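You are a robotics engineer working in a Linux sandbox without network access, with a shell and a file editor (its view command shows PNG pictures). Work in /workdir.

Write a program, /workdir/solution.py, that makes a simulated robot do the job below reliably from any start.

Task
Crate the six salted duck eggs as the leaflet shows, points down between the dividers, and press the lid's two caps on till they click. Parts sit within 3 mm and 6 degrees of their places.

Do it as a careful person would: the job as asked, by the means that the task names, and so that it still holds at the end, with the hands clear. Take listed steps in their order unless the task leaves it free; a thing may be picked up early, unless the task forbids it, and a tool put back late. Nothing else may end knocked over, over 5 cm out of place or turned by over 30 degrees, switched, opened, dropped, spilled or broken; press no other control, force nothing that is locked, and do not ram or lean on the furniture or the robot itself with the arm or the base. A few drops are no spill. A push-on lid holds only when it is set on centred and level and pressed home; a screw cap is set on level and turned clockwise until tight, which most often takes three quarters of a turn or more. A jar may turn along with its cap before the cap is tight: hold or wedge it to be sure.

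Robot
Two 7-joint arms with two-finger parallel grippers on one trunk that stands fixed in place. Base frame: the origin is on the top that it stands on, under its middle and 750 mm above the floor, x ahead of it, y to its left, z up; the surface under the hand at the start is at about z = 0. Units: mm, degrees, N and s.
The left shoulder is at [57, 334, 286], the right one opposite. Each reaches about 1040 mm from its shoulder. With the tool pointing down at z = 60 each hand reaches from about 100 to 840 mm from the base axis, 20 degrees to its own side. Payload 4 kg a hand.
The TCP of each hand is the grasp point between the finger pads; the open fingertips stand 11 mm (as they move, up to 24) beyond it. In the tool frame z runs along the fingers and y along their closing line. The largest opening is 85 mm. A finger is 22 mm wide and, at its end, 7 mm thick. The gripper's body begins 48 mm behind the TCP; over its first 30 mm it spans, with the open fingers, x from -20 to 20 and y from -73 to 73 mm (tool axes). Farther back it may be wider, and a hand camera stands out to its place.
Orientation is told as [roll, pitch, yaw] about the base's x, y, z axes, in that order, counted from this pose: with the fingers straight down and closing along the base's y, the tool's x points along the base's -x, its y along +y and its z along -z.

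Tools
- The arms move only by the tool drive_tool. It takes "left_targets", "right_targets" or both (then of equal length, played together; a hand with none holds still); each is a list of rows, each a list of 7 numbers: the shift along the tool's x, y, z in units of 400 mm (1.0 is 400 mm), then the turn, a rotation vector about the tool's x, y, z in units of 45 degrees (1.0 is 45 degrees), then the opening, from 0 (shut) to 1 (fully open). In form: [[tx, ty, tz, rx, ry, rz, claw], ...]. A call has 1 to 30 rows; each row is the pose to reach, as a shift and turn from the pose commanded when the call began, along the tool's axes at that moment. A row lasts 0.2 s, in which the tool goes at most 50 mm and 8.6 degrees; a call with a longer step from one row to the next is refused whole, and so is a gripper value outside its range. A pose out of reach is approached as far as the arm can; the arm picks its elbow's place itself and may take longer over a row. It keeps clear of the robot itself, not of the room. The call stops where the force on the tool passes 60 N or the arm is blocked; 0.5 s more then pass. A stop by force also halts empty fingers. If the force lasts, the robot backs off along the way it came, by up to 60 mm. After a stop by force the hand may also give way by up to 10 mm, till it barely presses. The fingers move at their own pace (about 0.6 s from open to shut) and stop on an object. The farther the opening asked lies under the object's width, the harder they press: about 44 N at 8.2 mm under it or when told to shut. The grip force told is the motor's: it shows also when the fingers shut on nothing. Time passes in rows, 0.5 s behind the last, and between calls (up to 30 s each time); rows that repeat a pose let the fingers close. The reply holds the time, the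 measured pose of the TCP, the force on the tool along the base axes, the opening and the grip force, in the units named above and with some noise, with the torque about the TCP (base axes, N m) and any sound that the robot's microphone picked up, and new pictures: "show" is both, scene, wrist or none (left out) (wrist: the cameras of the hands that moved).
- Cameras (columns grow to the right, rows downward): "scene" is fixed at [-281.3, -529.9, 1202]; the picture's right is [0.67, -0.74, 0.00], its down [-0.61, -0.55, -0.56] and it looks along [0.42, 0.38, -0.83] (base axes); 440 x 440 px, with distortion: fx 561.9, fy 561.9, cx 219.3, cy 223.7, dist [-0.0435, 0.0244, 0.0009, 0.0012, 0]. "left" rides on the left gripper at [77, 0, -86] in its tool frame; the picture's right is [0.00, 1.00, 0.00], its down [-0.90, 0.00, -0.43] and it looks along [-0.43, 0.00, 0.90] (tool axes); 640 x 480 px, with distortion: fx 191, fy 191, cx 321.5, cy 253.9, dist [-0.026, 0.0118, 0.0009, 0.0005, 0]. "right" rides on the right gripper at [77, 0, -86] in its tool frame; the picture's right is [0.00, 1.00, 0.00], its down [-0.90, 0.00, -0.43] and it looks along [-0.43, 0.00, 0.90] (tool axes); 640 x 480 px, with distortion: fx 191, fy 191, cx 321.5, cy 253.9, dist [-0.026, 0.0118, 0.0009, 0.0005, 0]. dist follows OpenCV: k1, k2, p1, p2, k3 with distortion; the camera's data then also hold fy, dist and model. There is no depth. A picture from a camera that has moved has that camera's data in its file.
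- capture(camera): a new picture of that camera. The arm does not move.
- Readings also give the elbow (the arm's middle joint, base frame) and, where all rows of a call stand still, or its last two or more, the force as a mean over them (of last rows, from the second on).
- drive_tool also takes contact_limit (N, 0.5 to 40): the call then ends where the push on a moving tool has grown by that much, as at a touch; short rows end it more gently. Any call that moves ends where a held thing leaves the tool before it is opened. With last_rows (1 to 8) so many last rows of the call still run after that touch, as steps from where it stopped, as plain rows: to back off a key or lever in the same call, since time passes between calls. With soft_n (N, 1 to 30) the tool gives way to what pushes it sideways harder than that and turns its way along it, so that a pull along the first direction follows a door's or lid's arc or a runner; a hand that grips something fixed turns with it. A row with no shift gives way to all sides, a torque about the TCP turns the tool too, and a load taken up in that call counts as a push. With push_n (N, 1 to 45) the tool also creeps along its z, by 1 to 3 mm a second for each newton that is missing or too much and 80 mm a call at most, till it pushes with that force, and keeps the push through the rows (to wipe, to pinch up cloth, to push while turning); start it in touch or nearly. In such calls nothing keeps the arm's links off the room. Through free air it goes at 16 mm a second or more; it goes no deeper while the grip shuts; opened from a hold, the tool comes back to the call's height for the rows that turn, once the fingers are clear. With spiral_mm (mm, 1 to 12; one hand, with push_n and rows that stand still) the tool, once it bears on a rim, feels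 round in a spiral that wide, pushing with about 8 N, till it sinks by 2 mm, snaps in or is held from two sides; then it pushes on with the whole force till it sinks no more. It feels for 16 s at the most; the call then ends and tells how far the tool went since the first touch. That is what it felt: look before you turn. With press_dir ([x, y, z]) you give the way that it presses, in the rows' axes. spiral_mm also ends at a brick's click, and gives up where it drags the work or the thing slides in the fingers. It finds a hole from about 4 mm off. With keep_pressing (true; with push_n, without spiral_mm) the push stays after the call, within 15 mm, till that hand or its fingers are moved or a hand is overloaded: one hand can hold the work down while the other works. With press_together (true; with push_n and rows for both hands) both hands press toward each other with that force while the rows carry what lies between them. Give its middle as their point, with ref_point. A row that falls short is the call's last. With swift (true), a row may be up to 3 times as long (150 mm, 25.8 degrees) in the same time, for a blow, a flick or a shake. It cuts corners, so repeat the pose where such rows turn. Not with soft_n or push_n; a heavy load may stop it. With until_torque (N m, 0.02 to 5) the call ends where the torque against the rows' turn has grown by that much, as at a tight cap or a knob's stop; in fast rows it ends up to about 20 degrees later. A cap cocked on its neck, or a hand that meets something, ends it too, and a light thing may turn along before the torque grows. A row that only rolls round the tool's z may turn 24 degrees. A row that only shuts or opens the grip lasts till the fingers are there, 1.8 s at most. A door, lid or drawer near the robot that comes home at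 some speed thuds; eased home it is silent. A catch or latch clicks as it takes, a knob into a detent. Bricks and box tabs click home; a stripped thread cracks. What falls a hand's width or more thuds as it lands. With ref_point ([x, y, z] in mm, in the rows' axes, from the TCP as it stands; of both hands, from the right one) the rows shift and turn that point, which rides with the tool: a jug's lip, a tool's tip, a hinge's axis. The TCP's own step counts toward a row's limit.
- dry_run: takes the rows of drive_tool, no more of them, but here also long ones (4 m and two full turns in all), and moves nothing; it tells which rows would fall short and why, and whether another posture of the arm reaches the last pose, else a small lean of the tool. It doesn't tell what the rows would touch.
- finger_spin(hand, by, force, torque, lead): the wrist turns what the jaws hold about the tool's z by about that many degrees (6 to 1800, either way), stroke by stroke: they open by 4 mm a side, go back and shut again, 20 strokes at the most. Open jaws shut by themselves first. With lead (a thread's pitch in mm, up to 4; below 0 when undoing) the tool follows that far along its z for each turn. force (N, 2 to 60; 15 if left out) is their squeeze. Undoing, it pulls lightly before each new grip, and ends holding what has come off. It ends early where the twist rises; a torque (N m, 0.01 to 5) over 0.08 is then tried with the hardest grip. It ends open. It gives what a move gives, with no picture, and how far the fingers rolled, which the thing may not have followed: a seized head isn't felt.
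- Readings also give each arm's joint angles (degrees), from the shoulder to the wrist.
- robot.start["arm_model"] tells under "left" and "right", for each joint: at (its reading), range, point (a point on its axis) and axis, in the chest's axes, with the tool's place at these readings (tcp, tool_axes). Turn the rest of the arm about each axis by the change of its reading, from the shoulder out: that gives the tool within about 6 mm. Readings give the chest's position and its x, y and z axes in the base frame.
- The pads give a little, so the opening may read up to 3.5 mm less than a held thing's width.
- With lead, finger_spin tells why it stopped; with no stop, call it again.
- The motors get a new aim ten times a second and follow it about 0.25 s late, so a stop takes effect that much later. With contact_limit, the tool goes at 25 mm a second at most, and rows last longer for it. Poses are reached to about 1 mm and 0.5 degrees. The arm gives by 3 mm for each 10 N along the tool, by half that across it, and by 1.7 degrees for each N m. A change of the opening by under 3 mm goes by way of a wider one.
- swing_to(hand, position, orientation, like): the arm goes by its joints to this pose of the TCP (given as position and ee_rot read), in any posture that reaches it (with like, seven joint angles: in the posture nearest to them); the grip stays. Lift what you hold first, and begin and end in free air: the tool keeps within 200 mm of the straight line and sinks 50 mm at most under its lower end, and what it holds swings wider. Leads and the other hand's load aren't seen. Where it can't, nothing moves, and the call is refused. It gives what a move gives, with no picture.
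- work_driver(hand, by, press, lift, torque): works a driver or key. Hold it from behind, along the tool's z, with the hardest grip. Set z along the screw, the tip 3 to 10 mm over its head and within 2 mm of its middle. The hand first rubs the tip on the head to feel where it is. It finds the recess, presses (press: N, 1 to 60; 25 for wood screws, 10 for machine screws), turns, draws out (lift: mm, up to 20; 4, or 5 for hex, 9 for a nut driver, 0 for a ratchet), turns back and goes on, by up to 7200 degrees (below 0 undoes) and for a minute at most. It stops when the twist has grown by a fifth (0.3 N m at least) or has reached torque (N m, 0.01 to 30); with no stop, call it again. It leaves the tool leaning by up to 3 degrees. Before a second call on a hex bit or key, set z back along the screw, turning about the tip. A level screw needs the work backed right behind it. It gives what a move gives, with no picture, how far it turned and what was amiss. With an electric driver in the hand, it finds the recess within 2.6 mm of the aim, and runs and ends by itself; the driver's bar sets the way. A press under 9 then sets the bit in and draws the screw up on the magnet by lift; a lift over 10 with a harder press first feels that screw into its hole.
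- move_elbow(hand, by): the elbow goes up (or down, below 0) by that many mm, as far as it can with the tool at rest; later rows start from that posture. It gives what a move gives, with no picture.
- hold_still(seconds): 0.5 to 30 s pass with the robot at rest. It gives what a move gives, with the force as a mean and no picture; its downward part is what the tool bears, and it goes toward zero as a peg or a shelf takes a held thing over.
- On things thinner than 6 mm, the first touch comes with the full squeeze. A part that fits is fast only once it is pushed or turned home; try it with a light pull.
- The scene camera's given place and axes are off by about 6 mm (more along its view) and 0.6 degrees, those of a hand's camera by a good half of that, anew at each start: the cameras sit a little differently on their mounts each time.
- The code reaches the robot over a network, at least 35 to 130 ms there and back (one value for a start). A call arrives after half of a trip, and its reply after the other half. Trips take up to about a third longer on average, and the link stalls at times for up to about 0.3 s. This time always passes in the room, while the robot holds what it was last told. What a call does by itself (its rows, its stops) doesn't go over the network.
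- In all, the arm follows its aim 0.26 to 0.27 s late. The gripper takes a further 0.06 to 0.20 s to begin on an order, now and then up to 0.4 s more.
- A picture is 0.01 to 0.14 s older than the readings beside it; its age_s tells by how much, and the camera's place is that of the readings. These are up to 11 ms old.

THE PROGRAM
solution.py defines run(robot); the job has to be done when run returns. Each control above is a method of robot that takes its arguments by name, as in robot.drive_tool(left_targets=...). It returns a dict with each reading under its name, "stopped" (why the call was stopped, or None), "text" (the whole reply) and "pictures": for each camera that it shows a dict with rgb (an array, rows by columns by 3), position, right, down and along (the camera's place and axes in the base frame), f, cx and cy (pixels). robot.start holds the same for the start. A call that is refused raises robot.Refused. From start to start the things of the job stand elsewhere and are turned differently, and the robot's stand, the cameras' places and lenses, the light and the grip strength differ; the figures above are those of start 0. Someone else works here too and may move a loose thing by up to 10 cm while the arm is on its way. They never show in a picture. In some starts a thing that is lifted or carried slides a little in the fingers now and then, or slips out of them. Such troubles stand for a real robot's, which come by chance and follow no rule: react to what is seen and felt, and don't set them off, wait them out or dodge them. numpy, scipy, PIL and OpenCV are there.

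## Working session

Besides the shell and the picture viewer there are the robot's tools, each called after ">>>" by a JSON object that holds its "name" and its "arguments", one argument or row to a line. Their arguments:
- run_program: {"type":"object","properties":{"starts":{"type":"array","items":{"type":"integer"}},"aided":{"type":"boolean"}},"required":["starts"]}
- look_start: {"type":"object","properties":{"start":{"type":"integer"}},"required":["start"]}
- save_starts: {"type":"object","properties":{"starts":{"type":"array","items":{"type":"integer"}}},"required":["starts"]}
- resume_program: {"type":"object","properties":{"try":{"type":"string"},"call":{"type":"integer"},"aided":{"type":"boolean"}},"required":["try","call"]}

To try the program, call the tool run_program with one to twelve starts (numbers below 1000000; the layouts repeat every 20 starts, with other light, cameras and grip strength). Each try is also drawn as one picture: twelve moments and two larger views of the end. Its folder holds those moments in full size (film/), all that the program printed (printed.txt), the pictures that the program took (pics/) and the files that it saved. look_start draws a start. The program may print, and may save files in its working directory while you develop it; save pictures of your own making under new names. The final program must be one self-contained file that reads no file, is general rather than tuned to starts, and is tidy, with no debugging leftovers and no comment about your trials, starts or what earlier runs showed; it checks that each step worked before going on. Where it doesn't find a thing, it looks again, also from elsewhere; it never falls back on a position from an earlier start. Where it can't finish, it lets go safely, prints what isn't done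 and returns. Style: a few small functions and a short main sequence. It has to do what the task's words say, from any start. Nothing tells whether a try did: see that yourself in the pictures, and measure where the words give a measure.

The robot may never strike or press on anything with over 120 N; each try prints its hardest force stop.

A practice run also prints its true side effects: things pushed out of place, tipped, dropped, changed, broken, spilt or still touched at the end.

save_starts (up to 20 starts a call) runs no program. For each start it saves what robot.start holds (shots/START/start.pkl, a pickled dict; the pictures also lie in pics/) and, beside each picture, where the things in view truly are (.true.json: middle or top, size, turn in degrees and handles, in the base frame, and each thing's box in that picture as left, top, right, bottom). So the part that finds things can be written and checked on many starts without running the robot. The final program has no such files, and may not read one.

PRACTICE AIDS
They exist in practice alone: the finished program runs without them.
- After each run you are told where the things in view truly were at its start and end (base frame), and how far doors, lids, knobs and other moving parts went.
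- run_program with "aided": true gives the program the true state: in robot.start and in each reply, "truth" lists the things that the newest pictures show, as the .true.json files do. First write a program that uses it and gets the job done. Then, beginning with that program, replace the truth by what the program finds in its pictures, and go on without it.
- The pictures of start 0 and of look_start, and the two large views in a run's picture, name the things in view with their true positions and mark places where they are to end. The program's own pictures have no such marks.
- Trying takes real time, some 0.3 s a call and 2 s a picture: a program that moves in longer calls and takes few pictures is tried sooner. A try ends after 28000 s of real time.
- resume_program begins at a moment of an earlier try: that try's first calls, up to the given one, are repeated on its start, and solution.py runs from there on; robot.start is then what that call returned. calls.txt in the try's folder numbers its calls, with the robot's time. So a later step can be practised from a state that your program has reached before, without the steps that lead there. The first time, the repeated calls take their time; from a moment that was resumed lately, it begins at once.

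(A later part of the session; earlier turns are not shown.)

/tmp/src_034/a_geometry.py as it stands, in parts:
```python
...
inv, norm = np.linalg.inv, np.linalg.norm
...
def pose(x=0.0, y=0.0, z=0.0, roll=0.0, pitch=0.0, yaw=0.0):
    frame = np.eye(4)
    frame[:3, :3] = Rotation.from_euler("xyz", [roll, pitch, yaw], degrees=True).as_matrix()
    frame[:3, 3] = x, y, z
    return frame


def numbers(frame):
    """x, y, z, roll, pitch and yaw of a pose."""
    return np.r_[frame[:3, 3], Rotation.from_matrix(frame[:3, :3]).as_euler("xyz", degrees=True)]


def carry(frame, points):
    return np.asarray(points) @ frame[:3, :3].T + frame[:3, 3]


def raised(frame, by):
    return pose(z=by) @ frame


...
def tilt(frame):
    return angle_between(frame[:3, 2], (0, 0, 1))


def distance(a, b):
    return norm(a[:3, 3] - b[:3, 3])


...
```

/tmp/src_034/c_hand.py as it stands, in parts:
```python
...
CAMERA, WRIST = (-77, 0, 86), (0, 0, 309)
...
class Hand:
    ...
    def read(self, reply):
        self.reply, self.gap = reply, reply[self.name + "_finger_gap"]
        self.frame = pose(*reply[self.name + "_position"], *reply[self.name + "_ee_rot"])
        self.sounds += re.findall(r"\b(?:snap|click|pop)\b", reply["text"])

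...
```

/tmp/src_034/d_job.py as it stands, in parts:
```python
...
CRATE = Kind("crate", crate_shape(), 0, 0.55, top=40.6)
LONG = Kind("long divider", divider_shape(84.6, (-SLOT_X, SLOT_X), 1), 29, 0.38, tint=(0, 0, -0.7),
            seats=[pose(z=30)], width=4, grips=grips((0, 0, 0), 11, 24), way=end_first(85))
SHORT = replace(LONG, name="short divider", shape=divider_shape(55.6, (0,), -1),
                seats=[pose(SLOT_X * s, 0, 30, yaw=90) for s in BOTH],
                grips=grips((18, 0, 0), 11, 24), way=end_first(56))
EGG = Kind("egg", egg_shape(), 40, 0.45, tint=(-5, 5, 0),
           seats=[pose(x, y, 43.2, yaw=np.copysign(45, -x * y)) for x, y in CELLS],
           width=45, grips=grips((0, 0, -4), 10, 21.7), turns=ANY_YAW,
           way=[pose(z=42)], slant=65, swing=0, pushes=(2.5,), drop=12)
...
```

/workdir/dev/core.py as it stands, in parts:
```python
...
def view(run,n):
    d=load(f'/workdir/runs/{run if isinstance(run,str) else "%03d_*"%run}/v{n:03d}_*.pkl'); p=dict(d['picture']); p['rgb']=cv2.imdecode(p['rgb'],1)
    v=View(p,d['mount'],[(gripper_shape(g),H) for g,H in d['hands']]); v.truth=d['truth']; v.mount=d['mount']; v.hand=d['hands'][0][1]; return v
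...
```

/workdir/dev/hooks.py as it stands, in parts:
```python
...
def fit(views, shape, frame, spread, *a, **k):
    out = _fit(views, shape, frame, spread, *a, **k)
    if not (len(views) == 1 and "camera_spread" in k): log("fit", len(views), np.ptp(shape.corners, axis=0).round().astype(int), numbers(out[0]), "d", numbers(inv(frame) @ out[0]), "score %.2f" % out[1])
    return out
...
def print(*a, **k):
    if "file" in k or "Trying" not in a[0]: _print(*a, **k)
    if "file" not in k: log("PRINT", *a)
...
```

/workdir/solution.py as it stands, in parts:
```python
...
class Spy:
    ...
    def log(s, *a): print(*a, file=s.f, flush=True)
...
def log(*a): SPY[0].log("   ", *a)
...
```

```bash
cd /workdir && ls runs | tail -14; cat dev/pv.py; grep -n "PRINT" runs/034_start130/log.txt | head; tail -60 runs/034_start130/log.txt | cut -c1-190 | head -45
```

```text
033_start110
033_start111
034_start112
034_start113
034_start114
034_start115
034_start116
034_start117
034_start118
034_start119
034_start125
034_start126
034_start130
034_start131
import sys,pickle,cv2,numpy as np,glob
ims=[]
for a in sys.argv[2:]:
    r,n=a.split(':') if ':' in a else (sys.argv[1],a); f=glob.glob(f'/workdir/runs/{r}/v{int(n):03d}_*.pkl')[0]
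    im=cv2.imdecode(pickle.load(open(f,'rb'))['picture']['rgb'],1)[:,:,::-1]
    ims.append(cv2.resize(im,None,fx=1.2,fy=1.2,interpolation=cv2.INTER_CUBIC))
while len(ims)%2: ims.append(ims[0]*0)
cv2.imwrite('/tmp/pv.png',np.vstack([np.hstack(ims[i:i+2]) for i in range(0,len(ims),2)]))
561:    PRINT Trying again: the left hand was stopped on its way
597:    PRINT Trying again: the egg is not where it was expected
604:    PRINT Trying again: the egg is not where it was expected
611:    PRINT Trying again: the egg is not where it was expected
618:    PRINT Trying again: the egg is not where it was expected
625:    PRINT Trying again: the egg is not where it was expected
632:    PRINT Stopped: the egg is not where it was expected. Not done: egg, lid, cap, cap
298 drive l 560.7 {'contact_limit': 6} [337.1, 11.9, 109.4] [-0.1, 19.9, 54.6] F [-0.4, 0.4, -0.8] g 46.0 26.7 j [11, 35, -32, 110, -2, 37, 88]
299 drive r 563.0  [284.2, -230.8, 226.1] [0.0, 0.2, -175.2] F [0.5, 0.1, -1.0] g 9.6 0.0 j [13, -2, -10, 125, 0, 57, -18]
300 drive r 564.9  [287.0, -169.5, 185.6] [-0.1, 0.1, -175.2] F [-0.1, -0.8, 0.1] g 9.6 0.1 j [20, 6, -16, 125, 2, 48, -33]
301 capture left
302 capture right
    fit 2 [220 130 101] [ 269.8   25.4    0.     0.     0.  -170.7] d [ 0.4  0.4  0.   0.   0.  -0.6] score 0.65
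    fit 2 [220 130 101] [ 269.8   25.4    0.     0.     0.  -170.7] d [0. 0. 0. 0. 0. 0.] score 0.80
    fit 2 [45 45 62] [332.5   7.1  86.   -0.1  -0.1  54.6] d [-0.   1.  -2.6  0.   0.   0. ] score 0.45
    held left [  1.8   1.  -24.2   0.  -20.    0. ]
303 drive l 566.5  [337.1, 9.8, 109.1] [0.0, 19.9, 54.1] F [0.2, -0.2, -0.8] g 46.0 26.1 j [12, 35, -32, 109, -2, 37, 88]
304 drive l 569.1 {'contact_limit': 8} [337.0, 10.2, 82.9] [0.0, 19.9, 54.1] F [0.8, 0.7, -1.2] g 46.0 26.6 j [12, 38, -31, 111, -1, 33, 88]
305 drive l 570.0  [337.1, 10.0, 83.1] [0.0, 19.9, 54.1] F [-0.8, -1.0, -0.5] g 46.0 26.4 j [12, 38, -31, 111, -1, 33, 88]
306 drive l 572.2 {'contact_limit': 2.5} [335.5, 9.8, 77.3] [0.0, 19.9, 54.2] F [-0.5, 0.1, 0.5] g 46.0 26.6 j [13, 39, -31, 111, -1, 32, 88] stopped in row 7 (left hand): TOUCH
    lowered l20:10.7
307 drive l 573.5  [335.5, 9.7, 77.3] [0.0, 19.9, 54.2] F [-0.1, -0.4, -0.1] g 49.8 0.1 j [13, 39, -31, 111, -1, 32, 88]
308 drive l 574.5  [336.4, 10.4, 113.1] [-0.1, 19.9, 54.2] F [0.4, 0.0, -0.4] g 49.8 0.0 j [11, 35, -33, 109, -2, 38, 88]
309 drive l 575.4  [337.2, 9.8, 132.9] [-0.1, 19.9, 54.2] F [-0.3, -0.3, 0.9] g 49.8 0.1 j [10, 33, -34, 108, -3, 41, 87]
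310 capture left
311 capture right
    fit 2 [220 130 101] [ 269.7   25.5    0.     0.     0.  -170.7] d [ 0.1 -0.1  0.   0.   0.   0. ] score 0.66
    fit 2 [220 130 101] [ 269.7   25.5    0.     0.     0.  -170.7] d [0. 0. 0. 0. 0. 0.] score 0.81
    fit 2 [45 45 62] [332.    5.2  43.2   3.3  -1.   54.2] d [-0.2 -0.6 -0.   3.3 -1.  -0. ] score 0.35
    PRINT Trying again: the egg is not where it was expected
312 drive l 577.1  [337.2, 10.9, 152.8] [0.0, 19.9, 54.1] F [0.5, 0.0, 0.8] g 49.8 0.0 j [9, 31, -35, 107, -3, 44, 87]
313 capture left
314 capture right
    fit 2 [220 130 101] [ 269.1   25.5    0.     0.     0.  -170.7] d [ 0.5 -0.1  0.   0.   0.   0. ] score 0.70
    fit 2 [220 130 101] [ 269.1   25.5    0.     0.     0.  -170.7] d [ 0.  0.  0.  0.  0. -0.] score 0.82
    fit 2 [45 45 62] [329.1   1.9  42.2   3.5 -25.3  53.9] d [ -4.3  -0.6  -1.    3.5 -25.3  -0.4] score 0.42
    PRINT Trying again: the egg is not where it was expected
315 drive l 578.7  [336.5, 10.8, 173.2] [-0.1, 19.9, 54.1] F [-1.0, -0.5, 0.6] g 49.8 0.0 j [9, 29, -35, 105, -4, 48, 87]
316 capture left
317 capture right
    fit 2 [220 130 101] [ 269.3   25.5    0.     0.     0.  -170.7] d [-0.2 -0.   0.   0.   0.  -0. ] score 0.67
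    fit 2 [220 130 101] [ 269.3   25.5    0.     0.     0.  -170.7] d [-0.  0.  0.  0.  0.  0.] score 0.82
    fit 2 [45 45 62] [329.6   3.2  42.7   1.1 -17.9  54. ] d [ -3.1  -0.2  -0.5   1.1 -17.9  -0.3] score 0.43
    PRINT Trying again: the egg is not where it was expected
318 drive l 580.4  [335.7, 10.3, 193.3] [-0.1, 19.9, 54.2] F [-0.1, -1.2, 0.2] g 49.8 0.0 j [8, 27, -36, 104, -5, 51, 87]
319 capture left
320 capture right
    fit 2 [220 130 101] [ 269.2   25.5    0.     0.     0.  -170.7] d [ 0.1  0.   0.   0.   0.  -0. ] score 0.69
    fit 2 [220 130 101] [ 269.2   25.5    0.     0.     0.  -170.7] d [ 0.  0.  0.  0.  0. -0.] score 0.83
    fit 2 [45 45 62] [329.3   2.3  42.4   2.5 -22.7  54. ] d [ -3.9  -0.4  -0.8   2.5 -22.7  -0.3] score 0.40
    PRINT Trying again: the egg is not where it was expected
321 drive l 582.2  [336.8, 9.9, 213.1] [0.0, 19.9, 54.1] F [0.3, -0.6, 0.8] g 49.8 0.1 j [8, 25, -37, 101, -5, 55, 86]
```

```bash
cd /workdir && python3 dev/pv.py 034_start130 310 311 316 317; cat dev/core.py; ls runs/034_start130 | grep -v pkl; cat runs/034_start130/printed.txt | tail -5
```

```text
import glob,pickle,json,time
for f in sorted(glob.glob('/workdir/src/*.py')): exec(compile(open(f).read(),f,'exec'))
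def load(f): return pickle.load(open(sorted(glob.glob(f))[0],'rb'))
def pkview(f,mount=np.eye(4)):
    p=load(f); H=np.eye(4);H[:3,:3]=p['R']@np.diag([-1,1,-1]);H[:3,3]=p['tcp']
    return View(p,mount,[(gripper_shape(p['gap']),H)])
def draw(view,things,Z=1.4,mask=False):
    im=cv2.resize(np.ascontiguousarray(view.picture['rgb'][:,:,::-1]),None,fx=Z,fy=Z,interpolation=cv2.INTER_CUBIC)
    for s,T in things:
        o=s.outline(carry(inv(T),view.camera[:3,3])); P=carry(T,o[:,:3]); ok=view.shows(P,things)
        for q in view.project(P[ok]): cv2.circle(im,tuple(np.round((q+.5)*Z-.5).astype(int).tolist()),1,(0,255,0),-1)
    if mask:
        g=np.mgrid[-2:2:.02,-1.5:1.5:.02].reshape(2,-1).T; P=carry(view.camera,np.c_[g,np.ones(len(g))]*400)
        for q in view.project(P[~view.shows(P)]): cv2.circle(im,tuple(np.round((q+.5)*Z-.5).astype(int).tolist()),0,(255,0,255),-1)
    return im
def sheet(ims,cols,out='/workdir/pics/a.png'):
    ims=list(ims)
    while len(ims)%cols: ims.append(ims[0]*0)
    cv2.imwrite(out,np.vstack([np.hstack(ims[i:i+cols]) for i in range(0,len(ims),cols)]))
np.set_printoptions(precision=2,suppress=True,linewidth=170)
def view(run,n):
    d=load(f'/workdir/runs/{run if isinstance(run,str) else "%03d_*"%run}/v{n:03d}_*.pkl'); p=dict(d['picture']); p['rgb']=cv2.imdecode(p['rgb'],1)
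    v=View(p,d['mount'],[(gripper_shape(g),H) for g,H in d['hands']]); v.truth=d['truth']; v.mount=d['mount']; v.hand=d['hands'][0][1]; return v
K=dict(crate=CRATE,lid=LID,egg=EGG,cap=CAP,long=LONG,short=SHORT,shut=SHUT_CRATE)
CRATE_S, LID_S, EGG_S, CAP_S = crate_shape(), lid_shape(), egg_shape(), cap_shape()
LONG_S, SHORT_S = divider_shape(84.6, (-29, 29), 1), divider_shape(55.6, (0,), -1)
def crop(view,things,centre,half=(110,80),Z=4):
    im=draw(view,things,Z=Z); c=view.project(np.array(centre,float))
    x0=int(np.clip(c[0]-half[0],0,640-2*half[0])); y0=int(np.clip(c[1]-half[1],0,480-2*half[1]))
    return im[int(y0*Z):int(y0*Z)+int(2*half[1]*Z),int(x0*Z):int(x0*Z)+int(2*half[0]*Z)]
def rectify(v,T,xr,zr,y,S=8,grid=None):
    X,Zz=np.meshgrid(np.arange(xr[0],xr[1],1/S),np.arange(zr[1],zr[0],-1/S))
    im=sample(np.float32(v.picture['rgb']),v.project(carry(T,np.dstack([X,0*X+y,Zz]))))
    im=np.ascontiguousarray(np.uint8(np.clip(im*1.6,0,255))[:,:,::-1])
    for x,z in grid or []: cv2.drawMarker(im,(int((x-xr[0])*S),int((zr[1]-z)*S)),(0,255,0),0,30,1)
    return im
def tposes(truth,name):
    out=[]
    for t in truth:
        if t["name"]==name:
            x,y,z=t["centre"]
            if name in ("egg crate","slatted lid"): z=t["foot_top_z"][0]
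            out.append(pose(x,y,z,yaw=t["yaw"]+(90 if name=="short divider" else 0)))
    return out
import re,sys
def rounds(pat='02[678]'):
    R=[]
    for f in sorted(glob.glob(f'/workdir/runs/{pat}_*/log.txt')):
        for l in open(f):
            if m:=re.search(r'ROUND (.*) (\[.*\])',l): R.append((f.split('/')[3],m.group(1),np.array(eval(m.group(2))),[]))
            elif re.search('capture (left|right)',l): R[-1][3].append(int(l.split()[0]))
    return R
calls.txt
film
film.png
log.txt
pics
printed.txt
solution.py
Stopped: the egg is not where it was expected. Not done: egg, lid, cap, cap
```

View /tmp/pv.png

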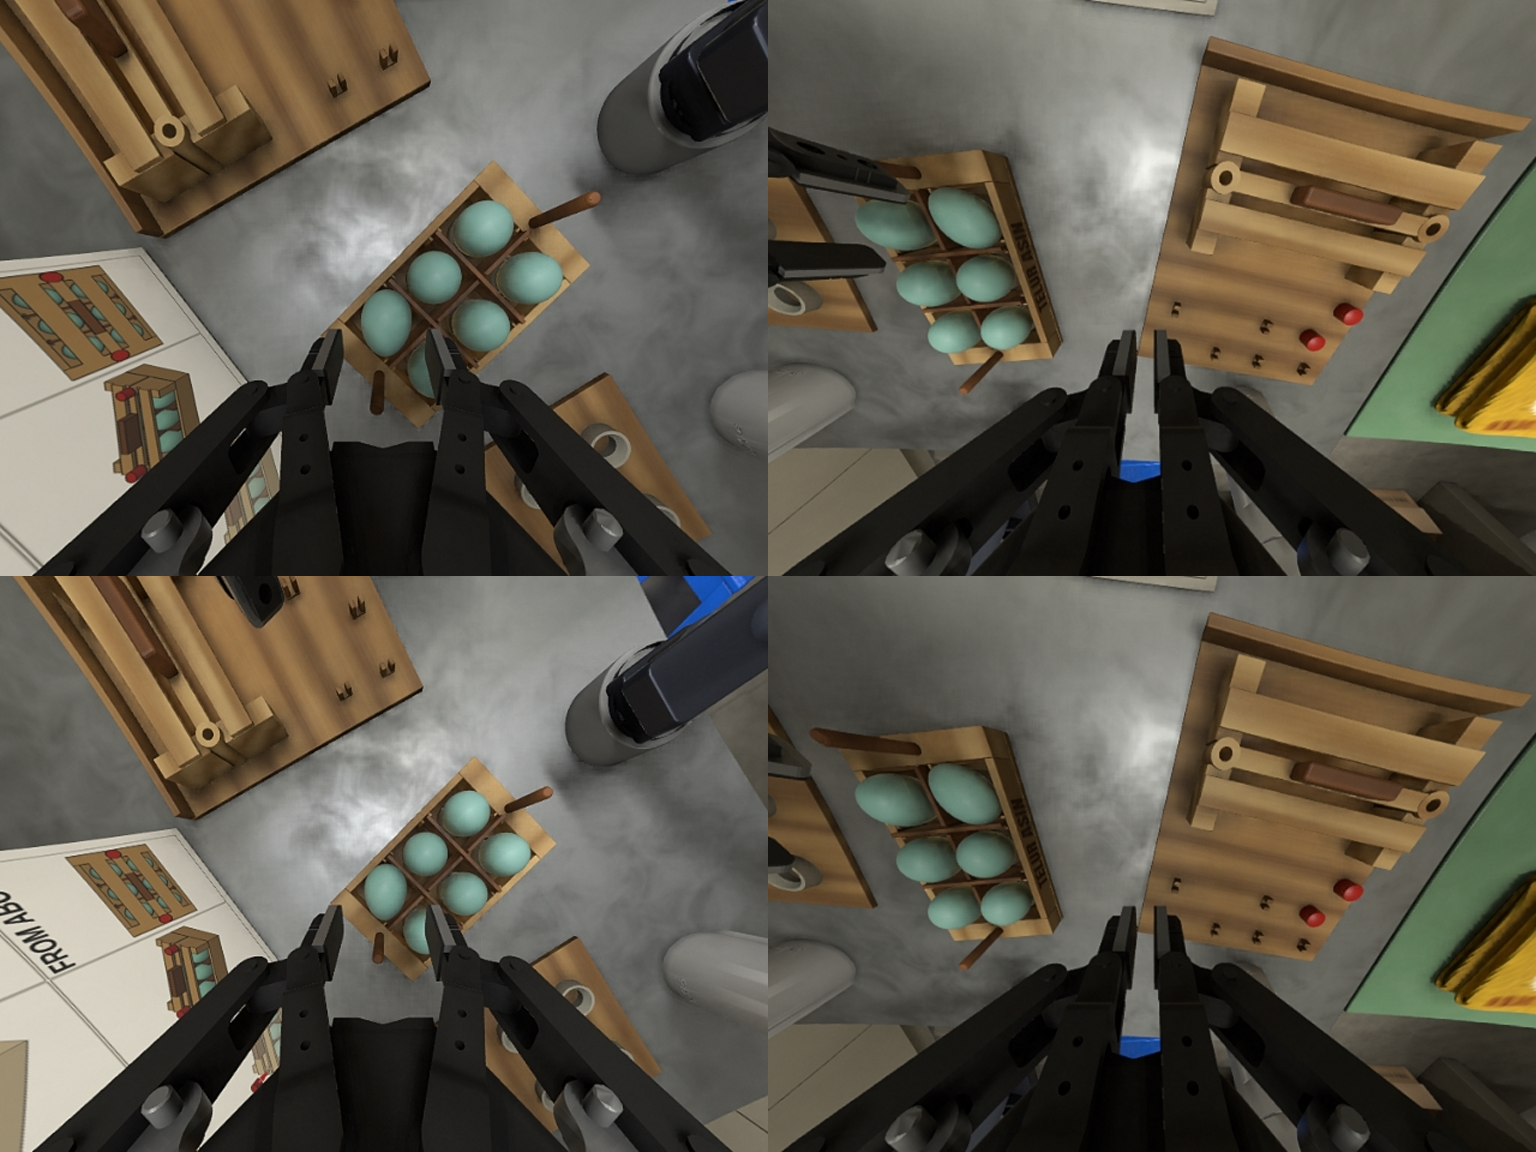

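```bash
cd /workdir && sed -n 540,572p runs/034_start130/log.txt | cut -c1-260; cat > dev/t20.py <<'E'
exec(open('/workdir/dev/core.py').read())
vs=[view('034_start130',n) for n in (310,311)]
C=pose(269.7,25.5,0,yaw=-170.7)
for v in vs: fit([v],CRATE.shape,C,(0,)*6,camera_spread=(.4,.4,.4,.1,.1,.1))
seat=min(EGG.seats,key=lambda s:distance(C@s,pose(332,5,43)))
bl=[(CRATE.shape,C)]+[(k.shape,C@s) for k in (LONG,SHORT,EGG) for s in k.seats if s is not seat]
G=C@seat; ims=[]
for r,p in itertools.product((-30,0,30),repeat=2):
    g=raised(G,-5)@pose(roll=r,pitch=p)@pose(z=5)
    f,s,_=fit(vs,EGG.shape,g,(2,2,2,8,8,0),bl); f,s,_=fit(vs,EGG.shape,f,(2,2,2,8,8,0),bl)
    print(r,p,numbers(inv(G)@f),round(tilt(f),1),round(s,2))
E
python3 dev/t20.py
```

```text
275 capture right
    fit 2 [220 130 101] [ 270.1   25.9    0.     0.     0.  -170.2] d [0.1 0.  0.  0.  0.  0. ] score 0.79
    fit 2 [220 130 101] [ 270.1   25.9    0.     0.     0.  -170.2] d [0. 0. 0. 0. 0. 0.] score 0.84
    fit 2 [45 45 62] [ 275.3   -3.    43.2    0.2   -1.6 -125.2] d [-0.3 -0.  -0.   0.2 -1.6 -0. ] score 0.72
    RESULT egg [-0.3 -0.  -0.   0.2 -1.6 -0. ] tilt 1.6
    ===== egg
276 drive l 511.9  [381.4, 330.6, 201.7] [0.0, -0.2, -179.9] F [0.5, 0.6, 0.4] g 10.4 0.0 j [-11, 10, -12, 116, 2, 53, -2]
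277 drive r 514.9  [379.2, -327.7, 201.1] [-0.1, 0.1, 179.7] F [-1.3, -1.2, 0.4] g 50.0 0.0 j [0, 9, 0, 117, 0, 52, 0]
278 drive l 516.6  [298.2, 289.0, 229.0] [-0.1, -11.9, 179.8] F [-0.2, 0.6, 0.4] g 10.4 0.1 j [-6, 6, -15, 117, 0, 68, -8]
279 capture left
    fit 1 [45 45 62] [226.  359.1  40.    0.    0.   45. ] d [ 3.7 -4.9  0.   0.   0.   0. ] score 0.64
280 drive l 522.4  [232.3, 365.2, 159.2] [0.0, 20.1, 45.1] F [-0.4, 0.9, -0.2] g 64.7 0.2 j [-18, 10, 7, 131, -9, 57, 166]
281 drive l 525.1 {'contact_limit': 6} [231.3, 364.2, 110.0] [0.0, 20.0, 45.1] F [0.5, -0.1, -0.5] g 64.7 0.0 j [-22, 18, 2, 136, -10, 44, 168]
282 capture left
    fit 1 [45 45 62] [225.6 358.7  40.    0.    0.   45. ] d [-0.6 -0.   0.   0.   0.  -0. ] score 0.91
283 drive l 528.4 {'contact_limit': 4} [230.2, 363.7, 59.4] [0.0, 20.1, 45.1] F [0.2, 0.1, 0.8] g 57.9 0.0 j [-38, 30, -18, 138, 2, 31, 153]
284 capture left
    fit 1 [45 45 62] [225.3 358.5  40.    0.    0.   45. ] d [-0.3  0.1  0.   0.   0.  -0. ] score 0.86
285 drive l 529.8  [230.7, 364.0, 59.8] [0.0, 19.9, 45.0] F [1.2, 0.8, 0.0] g 43.7 28.1 j [-38, 29, -18, 138, 2, 31, 153]
286 drive l 531.3  [230.0, 363.8, 99.0] [0.0, 19.9, 45.0] F [0.7, 0.8, 0.0] g 43.7 28.4 j [-41, 22, -21, 136, 0, 40, 155]
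287 drive l 533.3  [267.4, 239.2, 176.9] [0.4, 19.0, 48.8] F [0.4, -0.3, 0.4] g 36.5 0.1 j [-26, 11, -33, 128, -11, 54, 131] heard: thud stopped in row 7 (left hand): the held thing left the tool; the commanded pose is now the measured one
    PRINT Trying again: the left hand was stopped on its way
288 drive l 538.0  [299.0, 290.1, 229.1] [0.0, -12.0, 179.9] F [-0.2, 0.1, 0.2] g 36.5 0.0 j [-33, 9, -46, 116, 4, 68, -15]
289 capture left
    fit 1 [45 45 62] [214.9 355.3  40.    0.    0.   26.5] d [ 1.1 -3.   0.   0.   0.  -0. ] score 0.46
290 drive l 543.6  [220.6, 362.1, 159.3] [-0.1, 20.1, 41.4] F [-0.4, 0.0, -0.3] g 65.5 0.1 j [-44, 11, -24, 132, -3, 56, 160]
291 drive l 546.3 {'contact_limit': 6} [220.8, 359.8, 110.3] [0.0, 20.0, 41.6] F [0.7, 0.3, -0.9] g 65.5 0.1 j [-41, 19, -23, 136, 0, 43, 157]
292 capture left
    fit 1 [45 45 62] [213.9 354.3  40.    0.    0.   41.5] d [-1.4 -0.1  0.   0.   0.   0. ] score 0.61
293 drive l 549.6 {'contact_limit': 4} [218.0, 359.4, 60.6] [0.0, 20.1, 41.6] F [0.4, 0.6, 0.2] g 58.5 0.1 j [-38, 29, -20, 140, 4, 30, 153]
294 capture left
    fit 1 [45 45 62] [213.8 354.2  40.    0.    0.   41.5] d [-0.1 -0.   0.   0.   0.   0. ] score 0.66
295 drive l 551.1  [218.1, 359.3, 60.8] [0.0, 20.0, 41.6] F [0.6, -0.6, 0.3] g 46.0 26.2 j [-38, 29, -20, 140, 4, 30, 153]
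-30 -30 [  3.41   0.25   1.4  -25.38 -32.97   2.14] 40.7 0.52
-30 0 [  5.57   1.67   3.07 -36.91 -20.92   8.77] 41.7 0.49
-30 30 [ -0.34   0.64   0.67 -36.95  76.44 -38.98] 79.2 0.84
0 -30 [  5.59   0.3    1.28  -1.79 -39.66  -0.01] 39.7 0.58
0 0 [  7.67   0.31  -5.28   2.11 -17.26  -0.38] 17.4 0.55
0 30 [ 3.22 -0.29 -4.99 -3.93 35.77 -0.15] 36.0 0.5
30 -30 [  2.19  -3.47  -5.04  33.77 -51.86 -25.64] 59.1 0.42
30 0 [ 6.88  0.16  1.83 29.57 16.81  9.1 ] 33.6 0.4
30 30 [-0.32  0.66  0.66 51.26 72.8  51.4 ] 79.3 0.83
```

```bash
cd /workdir && cat > dev/slips.py <<'E'
import glob,re
n=0
for f in sorted(glob.glob('/workdir/runs/*/log.txt')):
    src=open(f.replace('log.txt','solution.py')).read()
    kind=None; c=0
    for l in open(f):
        if '=====' in l: kind=l.split('=====')[1].strip(); c+=1
        if 'left the tool' in l: print(f.split('/')[3],c,kind,re.sub(r' F \[.*?\]| j \[.*?\]|; the comm.*|\(.*hand\): the held thing left the tool','',l.strip())[:140])
    n+=c>=11
print(n,'full runs')
E
python3 dev/slips.py; cat dev/x_slip.py
```

```text
008_start0 0 None 73 drive r 128.6  [200.2, -276.4, 86.4] [0.0, 35.1, 90.2] g 0.0 33.1 stopped in row 1 
011_start3 8 salted duck egg cost 0.03 [ 0.   0.  28.2  0.   0.   0. ] 158 drive l 302.1  [440.3, 315.8, 174.6] [-0.2, -0.1, 167.8] g 40.6 0.2 stopped in row 7 
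012_start10 4 short divider cost 0.06 [18.  0. 24.  0.  0.  0.] 71 drive r 138.3  [607.1, -376.3, 35.4] [0.1, 0.2, -156.0] g 0.0 19.8 stops so far: 1, the hardest at 60 N stopped in row 3 
012_start11 9 salted duck egg cost 0.02 [ 0.   0.  28.2  0.   0.   0. ] 162 drive l 293.8  [173.4, 50.4, 82.3] [-0.3, 0.0, 114.8] g 38.2 0.1 stopped in row 4 
012_start11 10 salted duck egg cost 0.08 [ 0.   0.  28.2  0.   0.   0. ] 181 drive l 321.3  [454.6, 60.4, 69.0] [-0.2, 0.4, 145.8] g 0.0 21.6 stopped in row 4 
012_start11 12 salted duck egg cost 0.08 [ 0.   0.  28.2  0.   0.   0. ] 196 drive l 341.2  [411.5, 58.9, 68.7] [-0.2, 0.4, 146.9] g 0.0 17.7 stops so far: 1, the hardest at 70 N stopped in row 4 
012_start11 12 salted duck egg cost 0.08 [ 0.   0.  28.2  0.   0.   0. ] 197 drive l 342.3  [410.3, 59.9, 94.1] [-0.3, 0.5, 146.8] g 0.0 22.4 stops so far: 1, the hardest at 70 N stopped in row 3 
012_start5 7 salted duck egg cost 3.95 [ 9.2  0.  30.4  0.  25.   0. ] 141 drive l 283.5  [183.5, 246.1, 61.0] [0.2, 25.1, -63.1] g 37.9 0.0 stopped in row 3 
012_start5 9 salted duck egg cost 2.50 [10.8  0.  30.3  0.  30.   0. ] 183 drive l 377.9  [177.1, 249.8, 65.6] [0.1, 30.0, -81.7] g 0.1 30.5 stopped in row 4 
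012_start7 1 long divider cost 0.79 [ 4.2  0.  25.5  0.  10.   0. ] 28 drive r 66.6  [305.0, -251.0, 135.3] [-0.1, 9.8, 90.5] g 0.0 29.9 stopped in row 4 
014_start9 4 egg 145 drive l 318.1  [249.0, 179.0, 205.1] [-0.9, 10.5, 58.3] g 35.9 0.0 heard: thud stopped in row 8 
016_start11 6 egg 168 drive l 317.6  [309.6, 282.5, 109.5] [0.0, 4.7, 44.9] g 35.9 0.1 stopped in row 1 
016_start11 7 egg 236 drive l 428.9  [273.7, 126.4, 175.1] [0.0, 4.9, 118.2] g 35.0 0.0 stopped in row 13 
016_start12 10 lid 263 drive r 502.8  [443.8, -360.8, 120.9] [-0.3, -0.2, 90.3] g 5.9 0.0 stopped in row 1 
017_start7 5 egg 141 drive l 273.9  [356.6, 216.2, 103.8] [-0.1, 0.2, 164.9] g 36.0 0.1 stopped in row 4 
020_start3 3 short divider 87 drive r 195.9  [236.3, -123.7, 93.5] [0.1, -0.2, 84.3] g 0.0 17.7 stopped in row 5 
022_start0 7 egg 240 drive l 409.4  [311.6, 377.1, 104.8] [0.2, 5.2, -45.3] g 38.7 1.9 stopped in row 5 
022_start12 9 egg 275 drive l 504.1  [377.2, 161.6, 175.5] [-0.1, 0.0, 178.7] g 36.5 0.1 heard: thud stopped in row 8 
023_start0 6 egg 174 drive l 329.0  [304.3, 276.9, 98.6] [0.1, 5.1, -59.9] g 39.2 2.0 stopped in row 5 
023_start0 12 cap 365 drive r 656.9  [245.3, -174.6, 178.7] [0.3, 5.1, -129.3] g 13.9 0.1 stopped in row 15 
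025_start49 5 egg 151 drive l 304.8  [336.3, 232.4, 174.9] [-0.5, 0.2, 172.4] g 39.2 0.1 stopped in row 7 
030_start46 1 long divider 34 drive l 90.1  [220.7, -272.1, 93.3] [-0.1, -0.2, 93.0] g 0.0 16.2 stopped in row 5 
030_start46 7 egg 230 drive l 439.8  [221.6, 261.2, 100.0] [-0.2, 19.8, 14.7] g 36.4 0.3 stopped in row 5 
030_start46 8 egg 387 drive l 767.0  [375.6, 244.5, 193.2] [1.8, -12.7, 104.2] g 39.1 0.9 stopped in row 7 
030_start49 5 egg 161 drive l 317.2  [376.3, 178.0, 173.5] [-0.1, 0.1, 162.0] g 35.6 0.1 stopped in row 7 
031_start46 6 egg 213 drive l 397.7  [309.8, 267.3, 176.9] [0.1, 3.3, 67.4] g 36.0 0.0 heard: thud stopped in row 7 
031_start46 12 cap 854 drive r 1748.2 {'contact_limit': 3} [220.6, -407.0, 80.9] [0.3, 45.1, -104.5] g 14.2 0.1 stopped in row 9 
033_start100 5 egg 151 drive l 271.9  [396.1, 373.3, 97.3] [-0.1, 0.2, -180.0] g 36.0 0.0 stopped in row 5 
033_start102 3 short divider 86 drive l 192.8  [251.2, -211.1, 94.1] [-0.1, -0.2, 89.9] g 0.1 26.2 stopped in row 5 
033_start103 11 cap 326 drive r 603.9  [295.0, 7.7, 174.6] [0.0, 4.9, -119.9] g 14.0 0.0 heard: thud stopped in row 15 
034_start114 5 egg 151 drive l 298.3  [313.6, 123.7, 175.8] [-0.3, 0.3, -168.6] g 36.2 0.0 heard: thud stopped in row 9 
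034_start114 12 cap 503 drive r 880.3  [264.8, -244.0, 189.8] [0.3, 0.3, 105.8] g 16.3 0.1 heard: thud stopped in row 17 
034_start116 6 egg 188 drive l 323.4  [356.2, 228.4, 98.2] [-0.2, 0.3, 165.2] g 36.4 0.0 stopped in row 5 
034_start117 11 cap 359 drive l 617.6  [268.4, -149.7, 174.6] [-0.2, 0.5, 115.1] g 13.7 0.2 heard: thud stopped in row 8 
034_start130 9 egg 287 drive l 533.3  [267.4, 239.2, 176.9] [0.4, 19.0, 48.8] g 36.5 0.1 heard: thud stopped in row 7 
70 full runs

# deliberate slips
SLIPS = {"egg": [2, 5], "cap": [2], "lid": [1]}
_travel, COUNT = Hand.travel, {}
_pick = Packer.pick
ARM = []
def pick(self, kind, part, grip):
    _pick(self, kind, part, grip); COUNT[kind.name] = COUNT.get(kind.name, 0) + 1
    if COUNT[kind.name] in SLIPS.get(kind.name, []): ARM.append((self.worker, kind))
Packer.pick = pick
def travel(hand, *a):
    if not (ARM and ARM[0][0] is hand): return _travel(hand, *a)
    kind = ARM.pop()[1]; robot = hand.robot; rng = np.random.default_rng()
    class R:
        def drive_tool(s, **kw):
            rows = kw[hand.name + "_targets"]; k = int(rng.integers(2, max(3, min(6, len(rows) - 2)))); rows = rows[:k + 3]
            for r in rows[k:]: r[6] = (kind.width + 12) / 85
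            hand.read(robot.drive_tool(**{hand.name + "_targets": rows})); hand.robot = robot; hand.aim = hand.frame; hand.opening = kind.width + 12
            raise Trouble("%s dropped at row %d" % (kind.name, k))
    hand.robot = R(); _travel(hand, *a)
Hand.travel = travel
_ff = locate_fallen
def locate_fallen(views, kind, guess):
    f = _ff(views, kind, guess); t = min(SPY[0].truth, key=lambda t: norm(f[:3, 3] - t["centre"]) + 999 * (not t["name"].endswith(kind.name)))
    log("PRINT fallen", kind.name, f[:3, 3], "%.0f" % tilt(f), "true", t["centre"], t["tilt"]); return f
_pf = Packer.pick_fallen
def pick_fallen(self, kind, part, twist):
    try: _pf(self, kind, part, twist); log("PRINT pf", twist, "ok", "%.0f" % tilt(self.worker.load))
    except Trouble as t: log("PRINT pf", twist, t); raise
Packer.pick_fallen = pick_fallen
```

```bash
cd /workdir && grep -n "=====\|PRINT" runs/034_start113/log.txt | head -12; awk '/=====/{c++} c==3' runs/034_start113/log.txt | grep -v capture | head -42 | sed -E 's/ F \[[^]]*\]//; s/; the commanded pose is now the measured one//' | cut -c1-220
```

```text
124:    ===== long divider
166:    ===== short divider
212:    ===== short divider
259:    PRINT Trying again: the short divider did not go home
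271:    PRINT Trying again: the right hand was stopped on its way
283:    PRINT Trying again: the right hand was stopped on its way
315:    PRINT Trying again: no short divider is to be seen
350:    PRINT Trying again: no short divider is to be seen
385:    PRINT Trying again: no short divider is to be seen
421:    PRINT Trying again: no short divider is to be seen
525:    PRINT Trying again: no short divider lies where it can be picked up
560:    PRINT Trying again: no short divider is to be seen
    ===== short divider
78 drive r 164.2  [380.3, -333.7, 200.5] [-0.2, -0.1, 179.9] g 9.2 0.1 j [-9, 10, -9, 117, 1, 52, -1]
79 drive l 167.3  [381.4, 330.4, 203.5] [-0.1, 0.1, 180.0] g 10.1 0.1 j [-5, 9, -6, 117, 1, 53, -1]
80 drive r 168.9  [299.1, -288.0, 229.2] [0.0, -11.8, 180.0] g 9.2 0.1 j [-3, 6, -12, 117, 0, 68, -8]
    fit 1 [220 129  73] [ 374.5 -254.6    8.     0.     0.   -87.5] d [-0.4 -0.5  0.   0.   0.  -0. ] score 0.79
    fit 1 [220 129  73] [ 400.2 -252.7    8.     0.     0.   -87.6] d [ 0.2  0.2  0.   0.   0.  -0.1] score 0.36
    fit 1 [220 129  73] [ 436.4 -251.8    8.     0.     0.   -87.5] d [-0.6  1.4  0.   0.   0.   0. ] score 0.31
    fit 1 [220 129  73] [ 410.7 -252.7    8.     0.     0.   -87.5] d [ 0.2  0.7  0.   0.   0.  -0. ] score 0.27
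    fit 1 [111   4  35] [290.9 -32.2  29.    0.    0.    5.9] d [6.1 2.2 0.  0.  0.  0.2] score 0.45
82 drive r 170.9  [368.8, -290.3, 229.4] [0.1, 0.1, 179.9] g 9.2 0.1 j [-3, 6, -11, 115, 1, 58, -9]
    fit 1 [220 129  73] [ 374.8 -255.2    8.     0.     0.   -87.5] d [ 0.2 -0.2  0.   0.   0.  -0. ] score 0.75
    fit 1 [220 129  73] [ 400.5 -253.     8.     0.     0.   -87.5] d [ 0.5  0.5  0.   0.   0.  -0. ] score 0.37
    fit 1 [220 129  73] [ 410.8 -252.7    8.     0.     0.   -87.3] d [-2.4 -1.6  0.   0.   0.   0.2] score 0.36
    fit 1 [220 129  73] [ 349.  -254.9    8.     0.     0.   -87.6] d [-2.7 -0.9  0.   0.   0.  -0.1] score 0.38
84 drive r 173.6  [249.7, -178.6, 228.8] [0.2, -9.6, 179.8] g 9.2 0.0 j [10, 3, -22, 119, -4, 65, -31]
    fit 1 [220 129  73] [ 375.2 -253.3    8.     0.     0.   -87.5] d [-1.7  0.3  0.   0.   0.  -0. ] score 0.82
    fit 1 [220 129  73] [ 349.6 -254.8    8.     0.     0.   -87.5] d [-0.2 -0.4  0.   0.   0.   0. ] score 0.28
    fit 1 [220 129  73] [ 348.8 -236.4    8.     0.     0.   -87.5] d [-1.1  1.3  0.   0.   0.  -0. ] score 0.28
    fit 1 [220 129  73] [ 374.4 -235.5    8.     0.     0.   -87.5] d [0.6 1.9 0.  0.  0.  0. ] score 0.49
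    fit 1 [111   4  35] [ 179.3 -326.8   29.     0.     0.    93.2] d [-1.3  5.8 -0.   0.   0.  -1.6] score 0.59
    fit 1 [111   4  35] [275.1 -29.8  29.    0.    0.    6. ] d [-7.3  0.9  0.   0.   0.   0.6] score 0.44
86 drive r 179.3  [183.4, -358.0, 161.2] [0.3, 40.4, -87.1] g 24.0 0.0 j [-43, 19, 21, 137, -22, 65, 176]
87 drive r 182.5 {'contact_limit': 6} [181.4, -361.3, 105.1] [-0.2, 40.1, -86.9] g 24.0 0.1 j [-58, 29, 2, 139, -23, 50, 175]
    fit 1 [111   4  35] [ 177.6 -329.1   29.     0.     0.   -87.6] d [ 2.2 -1.8 -0.   0.   0.  -0.7] score 0.68
89 drive r 185.6 {'contact_limit': 4} [178.9, -363.0, 56.0] [-0.2, 40.1, -87.4] g 17.5 0.1 j [-74, 42, -18, 140, -11, 34, 161]
    fit 1 [111   4  35] [ 177.8 -329.    29.     0.     0.   -87.9] d [-0.   0.2  0.   0.   0.  -0.3] score 0.69
91 drive r 186.9  [179.2, -362.9, 56.1] [-0.2, 40.0, -87.4] g 4.0 39.1 j [-74, 42, -18, 140, -11, 34, 161]
92 drive r 188.6  [179.9, -362.2, 95.2] [-0.2, 40.0, -87.4] g 4.0 39.7 j [-80, 35, -26, 139, -8, 43, 154]
93 drive r 196.0  [238.6, 48.9, 175.8] [0.0, 43.7, -174.3] g 4.0 39.5 j [80, 28, -19, 119, 65, 60, -141]
94 drive r 199.6 {'contact_limit': 6} [238.0, 46.8, 102.7] [0.1, 43.7, -174.2] g 4.0 39.0 j [83, 38, -16, 123, 75, 56, -156]
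95 drive l 201.6  [287.1, 290.1, 218.5] [17.0, 6.0, 145.8] g 10.1 0.0 j [-16, 1, -4, 126, -18, 61, 57]
96 drive l 202.6  [285.6, 230.0, 177.5] [17.0, 5.7, 145.8] g 10.1 0.0 j [-8, 6, -11, 131, -21, 48, 48]
    fit 2 [220 130 101] [270.5  79.7   0.    0.    0.  -84.2] d [0.4 0.1 0.  0.  0.  0. ] score 0.80
    fit 2 [220 130 101] [270.5  79.7   0.    0.    0.  -84.2] d [0. 0. 0. 0. 0. 0.] score 0.89
    fit 2 [111   4  35] [ 273.6   50.9   72.9    0.1   -2.9 -174.3] d [ 0.  -0.5 -4.9  0.  -6.6  0. ] score 0.66
    held right [ -5.4  -0.5 -46.3   0.  -46.6  -0. ]
99 drive r 204.1  [236.7, 46.5, 100.9] [0.0, 47.9, -174.4] g 4.0 38.4 j [87, 41, -15, 123, 77, 60, -161]
100 drive r 205.1 {'contact_limit': 8} [236.4, 46.8, 100.9] [0.0, 47.8, -174.4] g 4.0 39.3 j [87, 41, -15, 123, 77, 60, -161] right hand out of reach, approached as far as the arm can: row 2 (row 2: the arm would meet th
    lowered !r47:43.8
101 drive r 205.9  [236.4, 46.9, 103.2] [0.0, 47.8, -174.4] g 4.0 39.4 j [87, 40, -15, 123, 76, 60, -160]
    PRINT Trying again: the short divider did not go home
102 drive l 207.9  [382.0, 347.6, 198.3] [-0.1, -0.1, -179.9] g 10.1 0.0 j [-6, 10, -4, 117, 1, 52, 2]
```

```bash
cd /workdir && cat > dev/t21.py <<'E'
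exec(open('/workdir/dev/core.py').read())
import collections
rows=[]
for f in sorted(glob.glob('/workdir/runs/0[123]*/log.txt')):
    for l in open(f):
        m=re.match(r'(\d+) drive ([lr]) \S+ (?:\{.*?\})? ?(\[.*?\]) (\[.*?\]) F',l)
        if not m: continue
        H=pose(*eval(m.group(3)),*eval(m.group(4))); s=1 if m.group(2)=='l' else -1
        w=carry(H,WRIST); why=re.search(r'would meet (.*?)[;)]',l)
        j=re.search(r' j (\[.*?\])',l)
        rows.append((f.split('/')[3],int(m.group(1)),m.group(2),H,w,why.group(1) if why else None,norm(w[:2]),norm(H[:2,3]-(60,-330*s)),norm(w[:2]-(60,-330*s)),j.group(1) if j else ''))
seen=set()
for r in rows:
    k=(r[0],r[5],tuple((r[3][:3,3]/60).round()))
    if r[5] and k not in seen: seen.add(k); print(r[0],r[1],r[2],numbers(r[3]).round(),'w',r[4].round(),r[5][:18],'%.0f %.0f %.0f'%r[6:9],r[9])
for i,name in ((6,'trunk'),(7,'room'),(8,'wroom')):
    print(name); seen=set()
    for r in sorted((r for r in rows if not r[5] and r[0]>'019'),key=lambda r:r[i]):
        if r[0] not in seen and len(seen)<9: seen.add(r[0]); print('  ',r[0],r[1],r[2],numbers(r[3]).round(),'w',r[4].round(),'%.0f %.0f %.0f'%r[6:9],r[9])
E
python3 -W ignore dev/t21.py | cut -c1-190
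```

```text
012_start10 254 r [ 177.   15.  160.   -0.   16. -108.] w [153. -65. 457.] the other arm 166 336 405 [51, 12, -21, 128, 10, 24, -9]
015_start10 47 l [299. 196. 200. -13.   0.  42.] w [252. 248. 501.] the other arm 354 578 609 [97, 43, 123, 136, -50, 75, -174]
015_start10 54 r [ 169.   39.  190.   -0.   25. -171.] w [ 42.  18. 471.] the other arm 46 311 313 [146, 33, 78, 118, -16, 42, -54]
017_start14 45 r [268. -37. 180.  -0.  40.  67.] w [344. 145. 419.] the other arm 373 422 339 [56, 43, -4, 79, -172, -96, 4]
017_start14 50 l [426. 107. 201.  -0.   0. 114.] w [424. 108. 510.] the other arm 437 570 569 [38, 22, 10, 99, -4, 58, 39]
031_start46 866 l [ 227. -354.  163.   -1.    0.   90.] w [ 220. -353.  472.] the other arm 416 169 162 [77, 67, 8, 18, -6, 94, 15]
031_start49 295 r [ 170.  223.  170.    6.  -15. -122.] w [185. 306. 467.] the other arm 358 153 128 [74, 54, -11, 47, 8, 94, -24]
031_start49 335 r [ 164.  252.  165.   -3.  -16. -114.] w [213. 322. 462.] the robot's body 386 129 153 [72, 59, -13, 39, 4, 96, -15]
034_start113 100 r [ 236.   47.  101.    0.   48. -174.] w [  9.  24. 308.] the robot's body 26 334 310 [87, 41, -15, 123, 77, 60, -161]
034_start113 108 r [ 235.   45.  156.    0.   51. -174.] w [ -4.  21. 351.] the robot's body 22 334 315 [60, 52, -62, 121, 82, 99, -162]
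034_start131 382 l [ 242. -309.  159.   -0.    0.  107.] w [ 241. -309.  468.] the other arm 392 183 182 [77, 57, 10, 41, -8, 81, 3]
034_start131 389 l [ 241. -321.  131.    0.    0.  105.] w [ 241. -320.  440.] the other arm 401 181 181 [76, 60, 8, 39, -7, 80, 3]
trunk
   034_start113 107 r [ 234.   43.  174.    0.   51. -174.] w [ -4.  19. 369.] 19 335 318 [96, 30, -5, 122, 67, 60, -148]
   033_start111 157 r [201.  19.  97.   0.  39. 180.] w [  8.  20. 338.] 21 342 315 [101, 34, 4, 124, 57, 43, -148]
   034_start131 94 r [203.  22. 102.  -0.  39. 180.] w [  9.  23. 343.] 24 340 312 [99, 34, 1, 123, 57, 46, -148]
   020_start13 96 r [ 238.   45.  174.   -0.   44. -175.] w [ 25.  25. 397.] 35 336 307 [76, 29, -26, 120, 67, 64, -144]
   020_start10 386 r [ 164.   11.  136.    0.   26. -157.] w [ 39. -41. 415.] 57 336 371 [-36, -39, -101, 130, -41, 28, -17]
   020_start14 87 r [219. -68. 175.   0.  34. 158.] w [ 59.  -2. 431.] 59 428 332 [87, 19, -3, 123, 38, 58, -140]
   023_start0 73 r [194.  56. 110.  -0.  35. 177.] w [ 18.  65. 364.] 68 304 268 [101, 34, 7, 115, 44, 45, -134]
   023_start11 68 r [205.  79.  97.  -0.  39. 180.] w [ 12.  79. 338.] 80 290 256 [105, 38, 12, 113, 47, 43, -134]
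   022_start13 99 r [ 230.  102.  100.   -0.   44. -174.] w [ 16.  80. 323.] 82 284 254 [84, 42, -17, 112, 72, 59, -149]
room
   031_start46 932 l [ 222. -361.  189.   -1.    1.   88.] w [ 215. -356.  498.] 416 164 157 [77, 73, -22, 1, 23, 104, 15]
   030_start46 248 r [ 212.  259.  160.    0.   -0. -105.] w [210. 260. 469.] 334 168 166 [76, 47, 2, 61, -1, 71, 0]
   025_start46 34 l [ 220. -274.   93.    0.   -0.   93.] w [ 220. -275.  402.] 352 170 169 [70, 54, -10, 60, 9, 65, 7]
   034_start131 277 r [ 222.  278.  160.    0.   -0. -108.] w [220. 279. 469.] 356 170 168 [56, 60, -53, 53, 44, 83, -25]
   022_start17 293 r [228. 356. 104.   0.  10. -48.] w [263. 316. 409.] 411 170 203 [62, 66, -36, 40, 25, 73, 47]
   034_start126 33 l [ 220. -272.   94.    0.   -0.   93.] w [ 221. -273.  403.] 351 170 171 [75, 53, 1, 61, -1, 65, 12]
   033_start106 248 r [ 215.  259.   58.   -0.    0. -105.] w [215. 259. 367.] 337 170 171 [64, 56, -22, 66, 21, 60, -13]
   033_start111 343 r [ 223.  280.   98.    0.    0. -105.] w [223. 279. 407.] 357 171 170 [66, 56, -21, 58, 19, 68, -10]
   020_start6 34 l [ 221. -271.   93.   -0.   -0.   92.] w [ 221. -272.  402.] 351 171 171 [70, 54, -9, 61, 8, 65, 7]
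wroom
   031_start46 532 r [276. 290.  49.   0. -20.  16.] w [174. 259. 340.] 313 219 135 [64, 59, -30, 69, 54, 57, 85]
   030_start46 248 r [ 212.  259.  160.    0.   -0. -105.] w [210. 260. 469.] 334 168 166 [76, 47, 2, 61, -1, 71, 0]
   034_start131 277 r [ 222.  278.  160.    0.   -0. -108.] w [220. 279. 469.] 356 170 168 [56, 60, -53, 53, 44, 83, -25]
   034_start126 27 l [ 220. -272.  159.   -0.   -0.   93.] w [ 218. -273.  468.] 349 171 168 [75, 49, 0, 56, 0, 73, 12]
   025_start46 34 l [ 220. -274.   93.    0.   -0.   93.] w [ 220. -275.  402.] 352 170 169 [70, 54, -10, 60, 9, 65, 7]
   033_start111 340 r [ 223.  278.   59.    0.    0. -105.] w [222. 278. 368.] 356 171 170 [66, 58, -21, 60, 20, 63, -11]
   033_start106 29 l [ 222. -272.  103.   -0.   -0.   94.] w [ 221. -273.  412.] 351 172 171 [71, 53, -8, 60, 8, 66, 6]
   020_start6 34 l [ 221. -271.   93.   -0.   -0.   92.] w [ 221. -272.  402.] 351 171 171 [70, 54, -9, 61, 8, 65, 7]
   033_start105 55 l [ 190. -215.  160.    0.   -0.   91.] w [ 190. -217.  469.] 288 173 172 [56, 47, -40, 72, 30, 70, -8]
```

```bash
cd /workdir && ls shots | head -30 | tr '\n' ' '; ls shots/0 shots/0/pics; python3 - <<'E'
import cv2,numpy as np,glob
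ims=[cv2.resize(cv2.imread(glob.glob(f'/workdir/shots/{k}/pics/*scene*.png')[0]),(330,330)) for k in range(20)]
cv2.imwrite('/tmp/a.png',np.vstack([np.hstack(ims[i:i+5]) for i in range(0,20,5)]))
E
```

```text
0 1 10 11 12 13 14 15 16 17 18 19 2 3 4 5 6 7 8 9 shots/0:
pics
start.pkl

shots/0/pics:
000_left.json
000_left.png
000_left.true.json
000_right.json
000_right.png
000_right.true.json
000_scene.json
000_scene.png
000_scene.true.json
```

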